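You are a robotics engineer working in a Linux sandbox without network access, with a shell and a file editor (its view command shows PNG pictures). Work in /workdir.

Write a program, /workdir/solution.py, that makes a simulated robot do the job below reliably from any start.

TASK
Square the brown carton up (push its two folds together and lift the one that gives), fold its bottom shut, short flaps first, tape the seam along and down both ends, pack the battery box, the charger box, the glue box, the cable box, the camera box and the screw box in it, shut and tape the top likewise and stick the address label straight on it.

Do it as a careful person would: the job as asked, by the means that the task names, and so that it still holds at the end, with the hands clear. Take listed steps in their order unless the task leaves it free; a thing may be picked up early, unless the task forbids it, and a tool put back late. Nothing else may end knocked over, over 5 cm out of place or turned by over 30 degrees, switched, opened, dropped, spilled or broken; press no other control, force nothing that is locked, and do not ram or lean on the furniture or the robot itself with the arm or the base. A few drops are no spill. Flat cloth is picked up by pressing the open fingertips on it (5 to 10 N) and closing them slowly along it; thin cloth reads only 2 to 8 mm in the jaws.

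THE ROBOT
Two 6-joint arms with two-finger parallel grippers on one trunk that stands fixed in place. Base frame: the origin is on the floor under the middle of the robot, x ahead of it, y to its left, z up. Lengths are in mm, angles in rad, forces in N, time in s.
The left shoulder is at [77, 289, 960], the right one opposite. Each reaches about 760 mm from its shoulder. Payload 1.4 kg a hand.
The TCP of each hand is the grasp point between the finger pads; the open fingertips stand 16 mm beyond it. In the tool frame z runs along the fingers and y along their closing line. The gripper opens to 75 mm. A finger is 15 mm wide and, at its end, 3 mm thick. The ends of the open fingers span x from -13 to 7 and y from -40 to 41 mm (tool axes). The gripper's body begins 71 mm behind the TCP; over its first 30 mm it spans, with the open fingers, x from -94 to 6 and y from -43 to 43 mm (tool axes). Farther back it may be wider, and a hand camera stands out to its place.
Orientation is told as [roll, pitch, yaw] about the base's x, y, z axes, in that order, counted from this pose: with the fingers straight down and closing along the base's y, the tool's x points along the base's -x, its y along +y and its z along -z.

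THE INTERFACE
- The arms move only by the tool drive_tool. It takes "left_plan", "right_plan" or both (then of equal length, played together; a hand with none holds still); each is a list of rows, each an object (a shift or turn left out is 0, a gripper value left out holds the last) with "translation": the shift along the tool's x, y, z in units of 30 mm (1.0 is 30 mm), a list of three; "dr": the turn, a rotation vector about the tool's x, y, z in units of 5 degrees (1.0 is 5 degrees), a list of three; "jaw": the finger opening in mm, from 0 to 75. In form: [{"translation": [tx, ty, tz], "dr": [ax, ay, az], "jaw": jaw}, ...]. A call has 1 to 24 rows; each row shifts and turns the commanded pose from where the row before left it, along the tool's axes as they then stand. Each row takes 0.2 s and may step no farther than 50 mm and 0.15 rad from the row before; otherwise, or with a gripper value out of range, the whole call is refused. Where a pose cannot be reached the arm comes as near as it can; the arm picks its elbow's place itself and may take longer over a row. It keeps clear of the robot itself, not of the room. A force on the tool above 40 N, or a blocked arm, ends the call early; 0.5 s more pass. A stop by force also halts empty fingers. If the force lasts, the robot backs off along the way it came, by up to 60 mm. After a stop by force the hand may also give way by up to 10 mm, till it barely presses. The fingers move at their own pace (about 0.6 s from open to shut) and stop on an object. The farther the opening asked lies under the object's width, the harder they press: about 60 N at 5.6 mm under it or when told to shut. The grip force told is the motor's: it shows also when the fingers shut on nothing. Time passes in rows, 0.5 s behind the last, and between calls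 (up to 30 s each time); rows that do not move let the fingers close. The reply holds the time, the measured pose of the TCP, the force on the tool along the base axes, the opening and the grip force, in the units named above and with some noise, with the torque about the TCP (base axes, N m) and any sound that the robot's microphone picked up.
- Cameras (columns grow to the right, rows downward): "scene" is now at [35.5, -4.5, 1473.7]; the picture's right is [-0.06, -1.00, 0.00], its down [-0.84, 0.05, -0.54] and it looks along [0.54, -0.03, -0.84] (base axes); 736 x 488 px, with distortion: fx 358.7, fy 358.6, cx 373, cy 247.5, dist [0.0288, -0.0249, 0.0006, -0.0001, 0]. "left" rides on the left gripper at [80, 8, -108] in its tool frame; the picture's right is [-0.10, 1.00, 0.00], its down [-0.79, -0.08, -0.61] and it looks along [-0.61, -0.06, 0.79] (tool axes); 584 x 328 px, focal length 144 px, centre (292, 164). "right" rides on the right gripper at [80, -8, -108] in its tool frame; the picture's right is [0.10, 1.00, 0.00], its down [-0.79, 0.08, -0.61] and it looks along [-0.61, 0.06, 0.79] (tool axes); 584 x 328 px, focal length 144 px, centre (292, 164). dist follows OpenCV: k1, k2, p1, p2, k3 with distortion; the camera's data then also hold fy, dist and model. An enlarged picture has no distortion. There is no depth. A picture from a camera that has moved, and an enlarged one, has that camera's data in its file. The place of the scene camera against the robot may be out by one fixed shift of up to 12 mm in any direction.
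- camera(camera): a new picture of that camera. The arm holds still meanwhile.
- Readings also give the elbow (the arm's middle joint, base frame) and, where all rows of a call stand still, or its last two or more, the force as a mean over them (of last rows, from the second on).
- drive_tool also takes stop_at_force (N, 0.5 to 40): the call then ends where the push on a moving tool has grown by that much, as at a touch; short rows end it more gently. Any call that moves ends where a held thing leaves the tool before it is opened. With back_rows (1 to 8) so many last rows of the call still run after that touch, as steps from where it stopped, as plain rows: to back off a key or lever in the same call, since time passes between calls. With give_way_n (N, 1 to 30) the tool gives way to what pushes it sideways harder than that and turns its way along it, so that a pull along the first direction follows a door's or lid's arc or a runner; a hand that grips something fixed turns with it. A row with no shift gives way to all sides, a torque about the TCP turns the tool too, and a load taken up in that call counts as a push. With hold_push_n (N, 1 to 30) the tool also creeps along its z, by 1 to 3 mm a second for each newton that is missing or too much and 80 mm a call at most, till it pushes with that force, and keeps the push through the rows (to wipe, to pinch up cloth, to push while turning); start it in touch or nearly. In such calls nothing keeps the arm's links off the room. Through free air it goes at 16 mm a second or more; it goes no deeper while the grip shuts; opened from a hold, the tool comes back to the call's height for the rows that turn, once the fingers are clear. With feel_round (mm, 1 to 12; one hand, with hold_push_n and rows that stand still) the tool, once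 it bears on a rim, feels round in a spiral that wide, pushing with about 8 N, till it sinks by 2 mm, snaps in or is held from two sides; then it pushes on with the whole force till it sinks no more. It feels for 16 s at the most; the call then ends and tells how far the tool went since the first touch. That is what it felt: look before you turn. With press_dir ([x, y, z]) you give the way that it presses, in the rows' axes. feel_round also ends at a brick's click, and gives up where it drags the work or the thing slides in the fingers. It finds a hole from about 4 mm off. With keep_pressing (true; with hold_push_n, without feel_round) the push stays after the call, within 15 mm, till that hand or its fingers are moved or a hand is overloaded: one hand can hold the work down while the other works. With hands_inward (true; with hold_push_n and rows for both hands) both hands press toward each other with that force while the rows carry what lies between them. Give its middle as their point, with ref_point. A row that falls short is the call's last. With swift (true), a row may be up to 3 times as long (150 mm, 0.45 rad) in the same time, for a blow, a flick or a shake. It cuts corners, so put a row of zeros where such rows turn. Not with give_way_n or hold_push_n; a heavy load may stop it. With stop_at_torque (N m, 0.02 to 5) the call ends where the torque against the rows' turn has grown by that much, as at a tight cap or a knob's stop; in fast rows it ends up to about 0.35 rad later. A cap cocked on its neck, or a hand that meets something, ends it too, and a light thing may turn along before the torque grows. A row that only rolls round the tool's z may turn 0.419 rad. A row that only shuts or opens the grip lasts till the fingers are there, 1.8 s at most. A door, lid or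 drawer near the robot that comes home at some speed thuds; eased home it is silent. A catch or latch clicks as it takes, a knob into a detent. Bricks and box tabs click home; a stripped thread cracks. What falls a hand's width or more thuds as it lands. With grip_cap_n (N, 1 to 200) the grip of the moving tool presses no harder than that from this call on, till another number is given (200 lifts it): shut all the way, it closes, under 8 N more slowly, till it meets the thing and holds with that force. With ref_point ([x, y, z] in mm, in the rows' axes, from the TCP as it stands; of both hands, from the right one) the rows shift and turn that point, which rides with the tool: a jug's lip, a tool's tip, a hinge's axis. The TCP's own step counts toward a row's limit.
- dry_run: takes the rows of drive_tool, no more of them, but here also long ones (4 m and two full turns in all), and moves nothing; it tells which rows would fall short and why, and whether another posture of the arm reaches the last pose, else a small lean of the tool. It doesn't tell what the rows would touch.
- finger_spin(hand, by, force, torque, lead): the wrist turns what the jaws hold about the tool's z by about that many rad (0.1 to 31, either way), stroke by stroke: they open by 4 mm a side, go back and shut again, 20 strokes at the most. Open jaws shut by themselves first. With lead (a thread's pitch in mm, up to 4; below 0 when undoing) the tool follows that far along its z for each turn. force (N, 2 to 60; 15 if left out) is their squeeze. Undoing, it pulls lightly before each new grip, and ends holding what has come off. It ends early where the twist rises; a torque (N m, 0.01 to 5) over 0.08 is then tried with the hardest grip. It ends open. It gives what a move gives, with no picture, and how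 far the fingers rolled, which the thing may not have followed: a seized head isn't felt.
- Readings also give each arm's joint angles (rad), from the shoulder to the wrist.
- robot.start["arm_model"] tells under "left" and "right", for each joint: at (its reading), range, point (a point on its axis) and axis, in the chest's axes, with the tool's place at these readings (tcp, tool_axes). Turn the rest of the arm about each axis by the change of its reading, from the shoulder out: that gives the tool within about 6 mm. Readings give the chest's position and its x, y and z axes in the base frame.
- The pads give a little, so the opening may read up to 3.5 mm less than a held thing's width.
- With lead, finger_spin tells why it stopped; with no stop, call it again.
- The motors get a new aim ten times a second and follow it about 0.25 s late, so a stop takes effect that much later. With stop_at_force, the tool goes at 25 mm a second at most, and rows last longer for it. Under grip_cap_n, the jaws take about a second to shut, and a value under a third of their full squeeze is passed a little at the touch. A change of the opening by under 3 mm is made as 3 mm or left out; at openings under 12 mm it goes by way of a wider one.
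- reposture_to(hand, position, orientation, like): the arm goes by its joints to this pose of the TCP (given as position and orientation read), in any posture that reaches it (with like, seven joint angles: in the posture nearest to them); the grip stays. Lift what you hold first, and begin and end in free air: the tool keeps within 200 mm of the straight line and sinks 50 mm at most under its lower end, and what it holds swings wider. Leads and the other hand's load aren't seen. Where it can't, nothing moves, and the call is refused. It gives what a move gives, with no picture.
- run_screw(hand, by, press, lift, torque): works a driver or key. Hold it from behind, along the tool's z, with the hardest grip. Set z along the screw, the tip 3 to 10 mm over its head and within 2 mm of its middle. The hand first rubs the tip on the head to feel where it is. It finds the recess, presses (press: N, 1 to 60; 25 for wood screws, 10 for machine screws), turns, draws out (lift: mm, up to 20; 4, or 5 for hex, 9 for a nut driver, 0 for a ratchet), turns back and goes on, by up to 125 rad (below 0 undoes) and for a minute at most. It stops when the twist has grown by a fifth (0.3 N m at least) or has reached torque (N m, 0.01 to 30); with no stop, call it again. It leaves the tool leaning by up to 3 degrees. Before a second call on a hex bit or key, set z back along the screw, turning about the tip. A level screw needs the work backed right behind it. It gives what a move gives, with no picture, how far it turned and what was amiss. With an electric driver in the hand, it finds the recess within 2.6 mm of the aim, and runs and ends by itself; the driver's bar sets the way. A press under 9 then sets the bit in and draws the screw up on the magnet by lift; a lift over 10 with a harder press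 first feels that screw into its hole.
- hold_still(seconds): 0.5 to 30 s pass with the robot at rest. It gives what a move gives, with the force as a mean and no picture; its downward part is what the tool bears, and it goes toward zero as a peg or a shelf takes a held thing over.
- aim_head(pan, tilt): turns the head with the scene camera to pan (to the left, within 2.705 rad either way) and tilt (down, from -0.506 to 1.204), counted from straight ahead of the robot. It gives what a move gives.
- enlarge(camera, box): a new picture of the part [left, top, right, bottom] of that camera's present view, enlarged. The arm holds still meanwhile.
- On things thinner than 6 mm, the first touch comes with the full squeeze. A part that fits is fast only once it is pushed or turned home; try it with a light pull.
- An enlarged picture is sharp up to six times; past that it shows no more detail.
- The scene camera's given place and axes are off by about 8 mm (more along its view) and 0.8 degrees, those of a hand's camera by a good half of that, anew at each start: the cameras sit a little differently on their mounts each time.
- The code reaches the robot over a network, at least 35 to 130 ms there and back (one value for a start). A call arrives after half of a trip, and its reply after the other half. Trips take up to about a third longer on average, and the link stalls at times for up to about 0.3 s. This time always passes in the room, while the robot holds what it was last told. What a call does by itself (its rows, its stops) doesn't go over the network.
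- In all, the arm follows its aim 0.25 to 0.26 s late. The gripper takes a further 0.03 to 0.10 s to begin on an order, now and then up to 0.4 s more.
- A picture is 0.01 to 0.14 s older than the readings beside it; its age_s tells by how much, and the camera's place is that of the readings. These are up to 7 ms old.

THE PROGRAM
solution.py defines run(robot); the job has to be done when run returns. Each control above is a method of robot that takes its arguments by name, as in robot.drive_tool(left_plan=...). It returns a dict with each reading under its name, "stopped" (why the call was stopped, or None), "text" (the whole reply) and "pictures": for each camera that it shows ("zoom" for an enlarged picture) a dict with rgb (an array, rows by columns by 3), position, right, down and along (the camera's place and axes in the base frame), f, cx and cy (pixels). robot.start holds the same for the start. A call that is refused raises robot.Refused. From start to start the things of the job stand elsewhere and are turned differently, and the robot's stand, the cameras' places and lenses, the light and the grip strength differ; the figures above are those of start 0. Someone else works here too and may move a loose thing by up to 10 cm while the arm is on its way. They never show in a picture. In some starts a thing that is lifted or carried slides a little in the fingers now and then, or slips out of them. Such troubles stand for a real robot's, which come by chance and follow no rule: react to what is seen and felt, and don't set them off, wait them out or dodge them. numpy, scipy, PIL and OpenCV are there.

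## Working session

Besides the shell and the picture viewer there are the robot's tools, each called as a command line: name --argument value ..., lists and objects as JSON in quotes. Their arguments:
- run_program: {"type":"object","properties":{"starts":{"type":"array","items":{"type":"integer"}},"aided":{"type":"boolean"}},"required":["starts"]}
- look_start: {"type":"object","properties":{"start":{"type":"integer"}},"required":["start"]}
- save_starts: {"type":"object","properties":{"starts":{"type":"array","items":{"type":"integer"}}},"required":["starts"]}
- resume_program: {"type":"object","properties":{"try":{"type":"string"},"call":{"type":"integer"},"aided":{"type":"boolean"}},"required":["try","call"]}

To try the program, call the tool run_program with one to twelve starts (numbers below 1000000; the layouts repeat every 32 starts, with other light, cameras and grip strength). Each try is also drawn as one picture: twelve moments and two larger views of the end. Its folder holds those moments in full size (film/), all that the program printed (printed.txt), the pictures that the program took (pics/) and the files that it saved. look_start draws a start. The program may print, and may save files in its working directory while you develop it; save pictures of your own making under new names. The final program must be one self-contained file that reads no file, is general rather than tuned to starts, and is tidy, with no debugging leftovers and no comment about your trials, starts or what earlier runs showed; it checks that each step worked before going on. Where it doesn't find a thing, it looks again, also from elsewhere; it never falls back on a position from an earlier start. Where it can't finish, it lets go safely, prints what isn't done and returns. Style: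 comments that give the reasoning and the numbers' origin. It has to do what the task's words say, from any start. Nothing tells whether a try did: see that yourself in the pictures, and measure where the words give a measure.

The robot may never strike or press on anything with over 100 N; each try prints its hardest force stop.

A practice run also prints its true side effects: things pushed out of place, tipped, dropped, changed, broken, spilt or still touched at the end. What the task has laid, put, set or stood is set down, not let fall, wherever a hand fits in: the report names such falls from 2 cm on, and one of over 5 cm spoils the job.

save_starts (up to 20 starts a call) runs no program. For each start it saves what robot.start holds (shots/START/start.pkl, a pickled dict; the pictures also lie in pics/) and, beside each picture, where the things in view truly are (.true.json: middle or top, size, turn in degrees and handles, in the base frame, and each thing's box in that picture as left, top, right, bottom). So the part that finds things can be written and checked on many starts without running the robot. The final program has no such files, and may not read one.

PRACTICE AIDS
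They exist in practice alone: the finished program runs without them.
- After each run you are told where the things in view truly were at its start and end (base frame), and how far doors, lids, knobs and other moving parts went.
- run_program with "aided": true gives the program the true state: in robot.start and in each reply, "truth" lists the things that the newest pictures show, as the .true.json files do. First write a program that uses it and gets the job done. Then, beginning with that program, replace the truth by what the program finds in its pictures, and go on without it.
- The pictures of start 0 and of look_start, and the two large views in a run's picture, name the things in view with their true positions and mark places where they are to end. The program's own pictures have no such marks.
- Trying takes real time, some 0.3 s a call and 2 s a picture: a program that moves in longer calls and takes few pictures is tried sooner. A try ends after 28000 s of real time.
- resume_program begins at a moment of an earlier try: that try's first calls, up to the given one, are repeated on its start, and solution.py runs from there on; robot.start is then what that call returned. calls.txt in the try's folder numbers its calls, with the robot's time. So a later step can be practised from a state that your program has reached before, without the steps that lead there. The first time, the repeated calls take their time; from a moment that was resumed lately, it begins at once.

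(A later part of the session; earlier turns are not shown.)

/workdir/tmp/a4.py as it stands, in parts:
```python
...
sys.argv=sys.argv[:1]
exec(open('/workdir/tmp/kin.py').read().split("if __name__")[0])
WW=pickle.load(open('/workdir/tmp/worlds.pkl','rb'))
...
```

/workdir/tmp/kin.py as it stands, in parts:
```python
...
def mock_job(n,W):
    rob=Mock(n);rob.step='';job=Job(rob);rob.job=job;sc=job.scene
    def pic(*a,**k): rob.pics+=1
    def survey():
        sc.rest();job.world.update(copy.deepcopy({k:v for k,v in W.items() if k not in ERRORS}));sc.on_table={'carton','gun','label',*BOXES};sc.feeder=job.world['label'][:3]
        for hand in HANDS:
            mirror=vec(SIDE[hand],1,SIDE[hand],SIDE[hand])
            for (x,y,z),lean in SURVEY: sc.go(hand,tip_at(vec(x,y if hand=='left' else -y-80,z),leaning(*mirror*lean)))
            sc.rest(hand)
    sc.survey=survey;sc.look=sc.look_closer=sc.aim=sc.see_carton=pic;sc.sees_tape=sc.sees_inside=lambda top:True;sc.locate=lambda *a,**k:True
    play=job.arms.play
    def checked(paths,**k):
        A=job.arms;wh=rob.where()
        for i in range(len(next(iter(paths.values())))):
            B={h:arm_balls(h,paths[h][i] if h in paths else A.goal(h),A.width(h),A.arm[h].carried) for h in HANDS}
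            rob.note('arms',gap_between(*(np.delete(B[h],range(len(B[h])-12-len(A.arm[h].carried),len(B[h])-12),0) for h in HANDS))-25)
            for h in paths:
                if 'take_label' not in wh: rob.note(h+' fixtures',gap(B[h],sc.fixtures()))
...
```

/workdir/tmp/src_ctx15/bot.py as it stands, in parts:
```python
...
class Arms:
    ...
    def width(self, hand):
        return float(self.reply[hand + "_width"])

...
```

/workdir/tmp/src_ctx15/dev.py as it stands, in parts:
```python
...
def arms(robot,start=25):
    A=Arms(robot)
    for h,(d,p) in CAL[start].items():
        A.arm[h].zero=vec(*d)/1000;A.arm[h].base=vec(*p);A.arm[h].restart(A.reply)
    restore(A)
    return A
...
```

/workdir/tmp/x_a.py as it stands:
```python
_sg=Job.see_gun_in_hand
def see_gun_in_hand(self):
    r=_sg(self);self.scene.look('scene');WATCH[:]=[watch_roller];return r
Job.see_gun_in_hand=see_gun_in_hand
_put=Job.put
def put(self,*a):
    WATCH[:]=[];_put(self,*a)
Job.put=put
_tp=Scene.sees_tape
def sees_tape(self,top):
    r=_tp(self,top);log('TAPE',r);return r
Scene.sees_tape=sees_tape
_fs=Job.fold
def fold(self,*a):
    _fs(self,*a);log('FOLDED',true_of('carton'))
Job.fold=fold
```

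```bash
cd /workdir && python3 - <<'E'
s=open('tmp/kin.py').read()
s=s.replace("sc.locate=lambda *a,**k:True","sc.locate=lambda *a,**k:not(sys._getframe(1).f_code.co_name=='on_feeder' and job.arms.width('left')<5)")
open('tmp/kin.py','w').write(s)
E
time OMP_NUM_THREADS=1 python3 -W ignore tmp/kin.py 20 14 18 0 5 10 13 17 2>&1 | cut -c1-220
```

```text
20: near 246 tip [400. -50.   0.] tape [ 420. -115.   41.] pack [400. -50.   0.] sq [ 455. -280.  -16.] {'put': 10, 'slide_flat': 4, 'carry': 7} calls 631 pics 97 T 1341 cpu 35 []
14: near 183 tip [340.  -5.   0.] tape [ 400. -135.   41.] pack [340.  -5.   0.] sq [ 455. -220.   -8.] {'put': 9, 'slide_flat': 1, 'carry': 6} calls 562 pics 89 T 1187 cpu 23 []
18: near 204 tip [355. -50.   0.] tape [ 420. -115.   41.] pack [355. -50.   0.] sq [ 455. -280.   -8.] {'put': 10, 'slide_flat': 1, 'carry': 7} calls 598 pics 94 T 1270 cpu 24 []
0: near 294 tip [400. -50.   0.] tape [ 430. -105.   44.] pack [400. -50.   0.] sq [ 500. -180.  -16.] {'put': 9, 'slide_flat': 1, 'carry': 7} calls 583 pics 92 T 1237 cpu 19 []
  left fixtures -3 make_room>park>take (make room)
5: near 237 tip [385. -50.   0.] tape [ 430. -105.   44.] pack [385. -50.   0.] sq [ 455. -260.   -8.] {'put': 9, 'slide_flat': 1, 'carry': 7} calls 584 pics 92 T 1233 cpu 24 []
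10: near 249 tip [385. -50.   0.] tape [ 430. -105.   44.] pack [385. -50.   0.] sq [ 455. -260.   -8.] {'put': 8, 'slide_flat': 1, 'carry': 7} calls 573 pics 90 T 1225 cpu 25 []
13: near 240 tip [385. -50.   0.] tape [ 430. -105.   44.] pack [385. -50.   0.] sq [ 455. -280.   -8.] {'put': 8, 'slide_flat': 1, 'carry': 7} calls 572 pics 90 T 1222 cpu 25 []
17: near 285 tip [400. -50.   0.] tape [ 430. -105.   44.] pack [400. -50.   0.] sq [ 521.5 -121.6  -15. ] {'put': 7, 'carry': 6} calls 533 pics 84 T 1131 cpu 17 []
  arms -4 square_up>square_once>raise_wall (square the carton up)
real	1m36.676s
user	3m11.115s
sys	0m0.368s
```

```bash
cd /workdir && cat src/scene.py src/plan.py
```

```text
# ---------------------------------------------------------------- what is where

# Here the arms are out of the scene camera's way.
REST = both(lambda hand: (vec(150, 540 * SIDE[hand], 1000), leaning(60 * SIDE[hand], 0, 0)))
# Pan and tilt of the head: the first shows the whole table, the others are for a second look.
HEAD = ((-0.15, 1.0), (0.2, 1.0), (-0.5, 0.95))
# Fingertip places and leanings from which the left hand looks at the table (mirrored for the right one).
# They turn every joint far enough to tell its zero from the others'.
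SURVEY = (((330, 260, 900), (-20, 0, 0, 0)), ((400, 130, 880), (-30, 5, 0, -70)), ((400, 60, 900), (-35, 10, 0, 70)),
          ((430, -20, 900), (-45, 25, 25, 0)), ((350, 120, 900), (-30, 10, -35, 20)), ((450, 60, 930), (-40, 65, 0, 90)),
          ((280, 120, 900), (-45, -12, 0, -30)), ((400, 80, 900), (0, 20, -42, 0)))
# A thing counts as seen when this share of its outline lies on edges of the right colour.
SEEN = 0.5


class Scene:
    """What is known about the things on the table, and moves that keep clear of them."""

    def __init__(self, robot, arms):
        self.robot, self.arms, self.grey = robot, arms, {}
        self.world = {key: np.zeros(len(spread)) for key, spread in ERRORS.items()}
        self.world.update({name: np.zeros(3) for name in ("gun", *BOXES)}, slip=np.zeros(6),
                          label=vec(0, 0, 0, LABEL_HEIGHT), carton=vec(0, 0, 0, 2, *[0] * 9))
        self.on_table, self.feeder, self.overview = set(), None, None

    def look(self, camera, box=None):
        if box is None:
            picture = self.robot.camera(camera=camera)["pictures"][camera]
        else:
            picture = self.robot.enlarge(camera=camera, box=box)["pictures"]["zoom"]
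        view = View(picture, camera, self.arms.reply)
        # The cameras keep their exposure, so the table's grey is measured once.
        if camera not in self.grey:
            self.grey[camera] = view.table_grey(self.world)
        view.balance(self.grey[camera])
        if camera == "scene":
            view.hide(np.vstack([arm_balls(hand, self.arms.pose(hand), self.arms.width(hand)) for hand in HANDS]), self.world)
        return view

    def look_closer(self, *names):
        """An enlarged scene picture of these things, with 20 px to spare around them."""
        self.overview.q = both(lambda hand: read_joints(self.arms.reply, hand))
        corners = np.vstack([points for name in names for _, points in self.overview.shape(name, self.world)])
        pixels, size = self.overview.pixels(corners, self.world), vec(*self.overview.light.shape[::-1])
        half = size / 2 * np.clip(((np.ptp(pixels, axis=0) + 40) / size).max(), 0.2, 1)
        middle = np.clip((pixels.min(0) + pixels.max(0)) / 2, half, size - half)
        return self.look("scene", [int(edge) for edge in (*(middle - half), *(middle + half))])

    def aim(self, pan, tilt):
        self.robot.aim_head(pan=pan, tilt=tilt)
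        self.overview = self.look("scene")

    def locate(self, name, views, spread=(15, 15, 8), play=25, least=SEEN):
        """Correct a thing's state from these views. False, with the state as it was, if it is not there."""
        before = self.world[name]
        if fit(self.world, views, [name], {name: spread}, (play, 10, 4)) > least:
            return True
        self.world[name] = before
        return False

    def locate_under(self, hand, name):
        """The same with the camera of the hand above it. Seen from afar and partly hidden, its turn may be well off."""
        view, before = self.look(hand), self.world[name]
        for turned in (0, 10, -10, 20, -20):
            self.world[name] = before + (0, 0, turned)
            if self.locate(name, [view], play=15):
                return True
        self.world[name] = before
        return False

    def seek(self, name, fresh=True):
        """Seek a flat thing on the whole table, if need be with the head turned elsewhere."""
        for aim in HEAD:
            fresh = fresh or aim != HEAD[0]
            if fresh:
                self.aim(*aim)
            place, score = search(self.overview, self.world, name, (self.on_table | {"board"}) - {name})
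            self.world[name] = np.r_[place, self.world[name][3:]]
            found = score > 0.3 and self.locate(name, [self.look_closer(name) if fresh else self.overview], (25, 25, 12), 40)
            if found:
                break
        if aim != HEAD[0]:
            self.aim(*HEAD[0])
        self.on_table = self.on_table | {name} if found else self.on_table - {name}
        return found

    def find(self, name, fresh=True):
        if not self.seek(name, fresh):
            raise Failed(f"the {name} is not in sight")

    def turn_right_way_round(self, view):
        """The flat carton's upper layer has a dark slot 170 mm from its left fold and 240 from its right one."""
        state = self.world["carton"]

        def darkness(y):
            line = [[local(state, x, y + across, TABLE + 13) for across in range(-9, 10)] for x in (-120, -100, -80, 80, 100, 120)]
            return -np.nanmean(np.min(lookup(view.light, view.pixels(np.array(line), self.world)), axis=1))

        if darkness(-HALF_LONG) > darkness(HALF_LONG - 2 * HALF_WIDE):
            self.world["carton"] = np.r_[local(state, 0, -2 * HALF_WIDE, 0)[:2], wrap(state[2] + 180), state[3:]]

    def survey(self):
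        """Find everything, then let both hands look at it: one fit of all the pictures gives the things' places
        together with the errors of the cameras and the arms."""
        world, marks = self.world, ["carton", *BOXES]
        self.rest()
        self.aim(*HEAD[0])
        world["table"] = find_table(self.overview, world)
        world["board"] = find_board(self.overview, world)
        for name in ("gun", "carton", "label", *BOXES):
            self.find(name, fresh=False)
        self.feeder = world["label"][:3]
        views = [self.look_closer("carton", "gun"), self.look_closer("label", *BOXES)]
        self.turn_right_way_round(views[0])
        for hand in HANDS:
            own, mirror = [], vec(SIDE[hand], 1, SIDE[hand], SIDE[hand])
            for (x, y, z), lean in SURVEY:
                self.go(hand, tip_at(vec(x, y if hand == "left" else -y - 80, z), leaning(*mirror * lean)))
                own.append(self.look(hand))
            self.rest(hand)
            fit(world, own, marks + ["fingers"], {key: ERRORS[key] for key in (hand, hand + " camera")}, (40, 20, 10))
            views += own
        if fit(world, views, marks + ["fingers"], {**ERRORS, **dict.fromkeys(marks, (30, 30, 10))}, (8, 5, 3)) < 0.6:
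            raise Failed("the cameras do not agree on where the things are")
        for hand in HANDS:
            self.arms.arm[hand].calibrate(world[hand])
        world["table"], world["board"] = find_table(self.overview, world), find_board(self.overview, world)
        if not (self.locate("gun", views[:1]) and self.locate("label", views[1:2])):
            raise Failed("the tape gun or the label is not where it was first seen")
        self.feeder = world["label"][:3]

    def fixtures(self):
        """The blocks that stay: the board, made thick, and the feeder with the label that juts from it."""
        if self.feeder is None:
            return []
        middle, K, half = cuboid(shape_of("board", *self.world["board"]), turn(Z, self.world["board"][2]) @ turn(Y, BOARD_LEAN))
        return [(middle + 40 * K[:, 0], K, half + 40 * X), (local(self.feeder, 14, 0, TABLE + 38), turn(Z, self.feeder[2]), vec(72, 60, 38))]

    def block_of(self, name, state=None):
        state = self.world[name] if state is None else state
        if name in BOXES:
            return (*on_table(state, TABLE + BOXES[name][2] / 2), vec(*BOXES[name]) / 2)
        if name == "gun":
            return (*on_table(state, GUN_HEIGHT), vec(155, 64, 29))
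        return cuboid(shape_of(name, *state), turn(Z, state[2]))

    def blocks(self, *but):
        return self.fixtures() + [self.block_of(name) for name in self.on_table - {"label", *but}]

    def room(self, hand, pose, blocks, push=(0, 0, 0), jaw=0.0, carried=None):
        """1 or more where a pose is well within reach and clear of the blocks, below 0 where it may touch one, below -1
        where it cannot be taken. The robot tests its stand against the command, which lies beyond the pose by the bend
        of the joints."""
        arm = self.arms.arm[hand]
        q = arm.joints(*pose)
        if slack(q) < 0:
            return slack(q) / 0.1 - 1
        q = q + arm.bend(q, vec(*push))
        return min(slack(q) / 0.1, gap_to_stand(hand, pose_for(hand, q)) / 10,
                   gap(arm_balls(hand, pose, jaw, arm.carried if carried is None else carried), blocks) / 12)

    def go(self, hand, pose, jaw=None, but=()):
        """A free move: straight in the joints if that is clear, else raised, else drawn in toward the shoulder."""
        arms, arm = self.arms, self.arms.arm[hand]
        start, end, drawn_in = arm.q, arm.joints(*pose), arm.joints(*REST[hand])
        if slack(end) < 0:
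            raise Failed(f"the {hand} hand cannot reach {np.round(pose[0])}")
        other = HANDS[hand == "left"]
        other_arm = arm_balls(other, arms.goal(other), arms.width(other), arms.arm[other].carried)
        blocks, width = self.blocks(*but) + [TABLE_TOP], max(arms.width(hand), jaw or 0)
        pace = 0.6 if len(arm.carried) else 1.0

        def raised(q, by):
            return np.clip(q + vec(0, -by, 0, by, 0, 0), np.minimum(q, LOW + 0.05), np.maximum(q, HIGH - 0.05))

        def rating(route):
            path = [arm.goal] + arms.arc(hand, route, 0.6)
            gaps = np.array([min(gap(balls, blocks), gap_between(balls, other_arm) - 20, gap_to_stand(hand, step))
                             for step in path for balls in [arm_balls(hand, step, width, arm.carried)]])
            # 20 mm are wanted, except near an end that has less itself.
            steps = np.arange(len(path))
            return 1.2 + (gaps - np.minimum(20, np.minimum(gaps[0] + 4 * steps, gaps[-1] + 4 * steps[::-1]))).min() / 10

        routes = [[start, end]] + [[start, raised(start, a), raised(end, b), end]
                                   for a, b in ((0, 0.15), (0.15, 0), (0.15, 0.15), (0, 0.3), (0.3, 0), (0.3, 0.3), (0.5, 0.5))]
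        routes += [[start, raised(start, a), np.r_[start[0], drawn_in[1:]], np.r_[end[0], drawn_in[1:]], raised(end, a), end] for a in (0.2, 0.4)]
        route, mark = best_of(routes, rating)
        if mark < -1.5:
            raise Failed(f"the {hand} hand has no clear way to {np.round(pose[0])}")
        arm.trim[:] = 0
        arms.play({hand: arms.arc(hand, route, pace)}, jaw=None if jaw is None else {hand: jaw}, push={hand: np.zeros(3)})

    def rest(self, *hands):
        for hand in hands or HANDS:
            if apart(self.arms.goal(hand), REST[hand])[0] > 30 or self.arms.width(hand) > 5:
                self.go(hand, REST[hand], jaw=0)

    def see_carton(self, *others):
        """Look at the standing carton. Unless nearly all its outline is as expected, also seek it at the middle of
        the brown patch, turned either way and in the other given states; the best match counts."""
        state = self.world["carton"]
        # Flaps that are shut for good hardly show in the outline, so their angles are left as they are.
        spread = (15, 15, 8, 6, *np.where(state[4:12] == 90, 0, 12))
        if self.locate("carton", [self.look_closer("carton")], spread, least=0.85):
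            return
        self.aim(*HEAD[0])
        card = from_above(self.overview, self.world, self.overview.likeliest("card"), TABLE + 90)
        brown = patches(over_table(self.world) & (card > 0.5), 130 ** 2)
        guesses = [np.r_[brown[0].mean(0), guess[2] + turned, guess[3:]] for guess in (state, *others) for turned in range(-45, 46, 15) if brown]
        trials = [{**self.world, "carton": guess} for guess in (state, *guesses)]
        free = {"carton": (50, 50, 12, 25, *spread[4:])}
        self.world["carton"] = max(trials, key=lambda trial: fit(trial, [self.overview], ["carton"], free, (60, 25, 10, 4)))["carton"]
        if not self.locate("carton", [self.look_closer("carton")], spread, least=0.65):
            self.world["carton"] = state
            raise Failed("the carton is not in sight as it should be")

    def sees_inside(self, name):
        """Whether the left hand, over the open carton, sees that box's colour on 6 square cm of its inside."""
        view = self.look("left")
        spots = np.array([[local(self.world["carton"], a, b, TABLE + 30) for a in range(-80, 81, 3)] for b in range(-110, 111, 3)])
        like = lookup(view.likeliest(material_of(name)).astype(np.float32), view.pixels(spots, self.world))
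        return np.sum(like > 0.4) * 3 ** 2 > 600

    def sees_tape(self, top):
        """Whether the card is redder in the middle than beside it, all along the seam and down both end walls. The
        tape's ratio of red to green is 8 to 23 % above the card's, except where it glints: there it is brighter."""
        place, from_head = self.world["carton"], self.look_closer("carton")
        self.go("right", peering_pose(place, top))
        from_hand = self.look("right")
        self.rest("right")

        def colour(view, stations, *asides):
            points = np.array([[local(place, aside, *station) for aside in asides] for station in stations])
            return lookup(np.log(view.rgb + 1), view.pixels(points, self.world)).mean(1)

        def taped(view, stations, glint=math.inf):
            red, green, _ = (colour(view, stations, -11, -7, 7, 11) - colour(view, stations, -60, -45, 45, 60)).T
            return np.all((red - green > 0.04) | (red > glint))

        near, far = ([(end * (HALF_LONG + CARD), top - down) for down in (18, 32)] for end in (1, -1))
        return taped(from_head, [(along, top) for along in range(-100, 101, 25)], 0.12) and taped(from_head, near) and taped(from_hand, far)


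# ---------------------------------------------------------------- where to work

# The carton slides at about a third of the force that holds it down, and the tape needs 5 N on its walls.
LEDGE_PUSH, HOLD_PUSH = vec(2, 0, -10), vec(0, 0, -18)


class Plan:
    """The work places. Each is the one nearest to a handy spot at which all the poses of its step are in reach and
    clear of the fixtures. keep_out is the space that the steps need, as balls; loose things must leave it."""

    def __init__(self, scene):
        self.scene, self.near = scene, scene.world["table"][0][0]
        self.fixtures, self.keep_out = scene.fixtures(), np.zeros((0, 4))
        flat, handy = scene.world["carton"][:3], vec(np.clip(self.near + 110, 400, 430), -50, 0)
        xs, ys = range(340, 461, 15), range(-5, -171, -15)
        self.tipping = self.choose(places_near(handy, xs, ys, [0]), self.tipping_needs)
        # Both arms reach a seam only when it runs slantwise, from far right to near left.
        self.taping = self.choose(places_near(vec(430, -105, 44), range(400, 451, 10), range(-75, -136, -10), (41, 44, 47)), self.taping_needs)
        self.packing = self.choose([self.tipping] + places_near(self.tipping, xs, ys, [0]), self.packing_needs)
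        self.keep_out_when_square = self.keep_out
        options = places_near(flat, range(425, 561, 15), range(-60, -281, -20), (-16, -8, 0, 8, 16))
        self.squaring = self.choose([flat] + options if abs(flat[2]) < 20 else options, self.squaring_needs)
        self.drag_route(flat)

    def choose(self, places, needs):
        """needs gives what the carton covers, a first rating and the poses, each with its push and its load."""
        best = -math.inf

        def rating(place):
            nonlocal best
            covered, mark, poses = needs(place)
            mark = min(mark, gap(covered, self.fixtures) / 12)
            for hand, pose, push, carried in poses if mark > best else ():
                mark = min(mark, self.scene.room(hand, pose, self.fixtures, push, carried=carried))
                if mark <= best:
                    break
            best = max(best, mark)
            return mark

        place, _ = best_of(places, rating)
        covered, _, poses = needs(place)
        self.keep_out = np.vstack([self.keep_out, covered, *(arm_balls(hand, pose, 0, carried) for hand, pose, _, carried in poses)])
        self.keep_out = self.keep_out[self.keep_out[:, 2] - self.keep_out[:, 3] < TABLE + 75]
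        return place

    def support(self, place, least):
        """The rating of a place that must be at least so far from the table's near edge."""
        return (place[0] - self.near - least) / 15

    def pokes(self, way, blocks):
        """For each hand the lean with which it can follow these stops, and the worse of the two ratings."""
        tips = way[-1][2] > 0
        leans = [(forward, inward) for inward in (42, 36, 50, 58) + (() if tips else (30, 26))
                 for forward in ((70, 64, 76, 58) if tips else (40, 55, 65, 75, 25, 10))]

        def rating(hand, lean):
            mark = math.inf
            for stop, off in ((way[0], 40), (way[-1], 40), (way[0], 0), (way[len(way) // 2], 0), (way[-1], 0)):
                push = turn(Z, stop[1]) @ Y * -SIDE[hand] * (0 if off else squeeze_for(way))
                mark = min(mark, self.scene.room(hand, poke_pose(hand, stop, lean, off), blocks, push))
                if mark < -1:
                    break
            return mark

        found = both(lambda hand: best_of(leans, functools.partial(rating, hand)))
        return both(lambda hand: found[hand][0]), min(mark for _, mark in found.values())

    def poking(self, way):
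        leans, _ = self.pokes(way, self.fixtures)
        for hand, stop, off in itertools.product(HANDS, (way[0], way[-1]), (0, 40)):
            yield hand, poke_pose(hand, stop, leans[hand], off), turn(Z, stop[1]) @ Y * -SIDE[hand] * (0 if off else squeeze_for(way)), EMPTY

    @staticmethod
    def folding(place, top):
        for hand in HANDS:
            for angle, off in ((0, 18), (90, 3)):
                for pose_of in (short_flap_pose, long_flap_pose):
                    yield hand, shifted(pose_of(hand, place, top, angle, off), (0 if angle else 35) * Z), (0, 0, 0), EMPTY

    def squaring_needs(self, place):
        def poses():
            yield "left", ledge_pose(place, -150, TABLE), (0, 0, -3), EMPTY
            yield "left", ledge_pose(place, -125, TABLE + CARD), LEDGE_PUSH, EMPTY
            for angle in (0, 30, 148):
                yield "right", lifting_pose(place, angle), (0, 0, 0), EMPTY
            yield "right", shifted(lifting_pose(place, 0), -20 * Y), (0, 0, 0), EMPTY
            yield from self.poking(way)

        way = tipping_way(place, self.tipping, 0)
        borne = min(self.support(place, 150), self.support(local(place, -35, -305, 0), 20))
        return np.vstack([flat_footprint(place, HALF_LONG + 70), swept_by(way)]), borne, poses()

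    def tipping_needs(self, place):
        def poses():
            yield from self.folding(place, TOP[1])
            for tipped in (1, 2):
                yield from self.poking(tipping_way(place, place, tipped))
        return footprint(place, (-148, 148), (-126, 126)), self.support(place, 50), poses()

    def taping_needs(self, place):
        """The roller pushes the carton along and turns it a little: the poses for the last wall and for the way back allow for that."""
        held = gun_in_hand(np.zeros(6))
        leaving = ((160, 10, -55), (160, -54, -58), (205, -58, -25), (205, 55, -25))

        def poses():
            for tipped, top in TOP.items():
                for along, up, pitch in ((-165, -55, 25), (-130, 12, 25), *leaving):
                    yield "right", taping_pose(place, held, along, top + up, pitch), (0, 0, 0), balls_of("gun", held)
                for pose_of, above in ((straddle_pose, 75), (pin_pose, 30)):
                    yield "left", pose_of(place, top, 0), HOLD_PUSH, EMPTY
                    yield "left", pose_of(place, top, above), (0, 0, 0), EMPTY
                yield from self.poking(moving_way(self.tipping, place, tipped))
            yield from self.poking(moving_way(place + (8, 10, 4), self.tipping, 1))

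        # The robot keeps its arms 25 mm farther apart than their balls need; the gun may come 10 mm into them.
        pinning, between = arm_balls("left", pin_pose(place, TOP[1], 0), 0), math.inf
        for pose in (taping_pose(place, held, along, TOP[1] + up, pitch) for along, up, pitch in leaving):
            between = min(between, gap_between(pinning, arm_balls("right", pose, 22)) - 25, gap_between(pinning, balls_of("gun", compose(pose, held))) + 10)
        covered = np.vstack([footprint((*place[:2], yaw), (-92, 92), (-126, 150)) for yaw in (0, place[2] / 2, place[2])])
        return covered, min(self.support(place, 65), between / 12), poses()

    def packing_needs(self, place):
        def poses():
            yield from self.folding(place, TOP[3])
            yield "left", entry_pose(place, 24), (0, 0, 0), EMPTY
            for name in BOXES:
                yield "left", packing_pose(place, name, grasps_for(name, upright=True)[0]), (0, 0, 0), EMPTY
        return footprint(place, (-92, 92), (-126, 126)), self.support(place, 40), poses()

    def label_grasp(self, place):
        """The roll, skew and lean with which the left hand gets at the label past the shut carton, and their rating.
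        Steep fingers bend the label against its feeder, and may squeeze it out."""
        label, carton = self.scene.world["label"], (*on_table(place, MIDDLE[3]), vec(HALF_WIDE, HALF_LONG, HALF_HIGH) + CARD)
        return best_of([(roll, skew, lean) for lean in (78, 70, 60) for skew in (0, -18, -35, 18) for roll in (90, -90)], lambda grasp: min(
            0.45 if grasp[2] < 70 else 1, *(self.scene.room("left", label_pose(label, along, LABEL_HEIGHT, *grasp), [carton], jaw=26) for along in (-95, LABEL_GRIP)),
            *(self.scene.room("left", label_pose(label_spot(place), along, TOP[3] + up, *grasp[:2]), []) for along, up in ((-11, 110), (-85, 11)))))

    def labelling_needs(self, place):
        def poses():
            yield "right", dab_pose(label_spot(place), -42, 22), (0, 0, -4), EMPTY
            yield "right", dab_pose(label_spot(place), 42, 22, 40), (0, 0, 0), EMPTY
            yield from self.poking(moving_way(self.taping, place, 3))
        return footprint(place, (-92, 92), (-126, 126)), min(self.support(place, 65), self.label_grasp(place)[1]), poses()

    def drag_route(self, start):
        """Where the flat carton is dragged to: straight to the squaring place, or by way of one other."""
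        end, blocks = self.squaring, self.fixtures + STAND
        if distance(start, end) < 1:
            return []
        least = min(10, *(gap(flat_footprint(place), blocks) for place in (start, end)))

        def swept(stops):
            return [flat_between(a, b, t) for a, b in zip([start] + stops, stops) for t in np.linspace(0, 1, 2 + int(distance(a, b) / 30))]

        def rating(stops):
            return min(min(1.3 + (gap(flat_footprint(place), blocks) - least) / 10, (local(place, 0, -HALF_WIDE, 0)[0] - self.near - 80) / 15)
                       for place in swept(stops))

        halfway = flat_between(start, end, 0.5)
        detours = places_near(halfway, halfway[0] + np.arange(-90, 31, 30), halfway[1] + np.arange(-120, 61, 30), (start[2], halfway[2], end[2]))
        stops, _ = best_of([[end]] + [[via, end] for via in detours], rating)
        self.keep_out = np.vstack([self.keep_out, *map(flat_footprint, swept(stops))])
        return stops

    def grasp_room(self, name, state, grasp, blocks):
        """The rating of a grasp on a thing at this place, with the fingers open, and of the pose above it."""
        hand, pose = hand_for(name), compose(frame_of(name, state), grasp)
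        jaw = width_in(name, grasp) + 14
        mark = min(1 + (80 - jaw) / 3, self.scene.room(hand, pose, blocks, jaw=min(jaw, 75), carried=EMPTY))
        return mark if mark < -1 else min(mark, self.scene.room(hand, shifted(pose, 55 * Z), blocks, jaw=min(jaw, 75), carried=EMPTY))

    def out_of_the_way(self, name, state):
        """The rating of a place for a box or the gun: below 0 in the way of the work, 0.3 or more outside it, the
        more the better it can be taken upright when its turn comes."""
        mark = gap(self.keep_out, [self.scene.block_of(name, state)]) / 8
        if mark < 0.3:
            return mark - 0.3
        standing = (*on_table(self.packing, TABLE + 95), vec(HALF_WIDE + 8, HALF_LONG + 8, 95))
        blocks = self.scene.blocks(name, "carton") + [standing]
        return np.clip(0.5 + best_of(grasps_for(name, upright=True), lambda grasp: self.grasp_room(name, state, grasp, blocks))[1], 0.3, mark)

    def parking(self, name, grasp):
        """The best place for a thing that will be held with this grasp, and its rating."""
        (near, right), (_, left) = self.scene.world["table"]
        state, others = self.scene.world[name], self.scene.blocks(name)
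        if name == "gun":
            options = places_near(state, np.arange(near + 60, 690, 30), np.arange(max(right + 110, -760), -330, 30), range(-10, 101, 15))
        else:
            # Filling up from the near left corner leaves the most room for the rest.
            corner = vec(near, min(left, 480), 0)
            options = places_near(corner, np.arange(near + 35, 560, 15), np.arange(corner[1] - 30, 0, -15), [0])
            options = [option + (0, 0, yaw) for option in options for yaw in (0, 180, -90, 90, -45, 135)]

        def rating(option):
            middle, K, half = self.scene.block_of(name, option)
            extent = np.abs(K) @ half
            mark = 1.0 if name == "gun" else min(option[0] - extent[0] - near, left - option[1] - extent[1]) / 8
            if mark >= 0:
                mark = min(mark, (gap(footprint(option, (-half[0], half[0]), (-half[1], half[1])), others) - 12) / 10)
            if mark >= 0:
                mark = min(mark, self.grasp_room(name, option, grasp, others))
            return mark - 100 if mark < 0 else min(mark, self.out_of_the_way(name, option))

        return best_of(options, rating)
```

```bash
cd /workdir && cp -r src tmp/src_ctx16 && ./mk.sh src/dbg.py tmp/x_a.py && python3 -c "import ast;ast.parse(open('solution.py').read())" && wc -l solution.py
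```

```text
2368 solution.py
```

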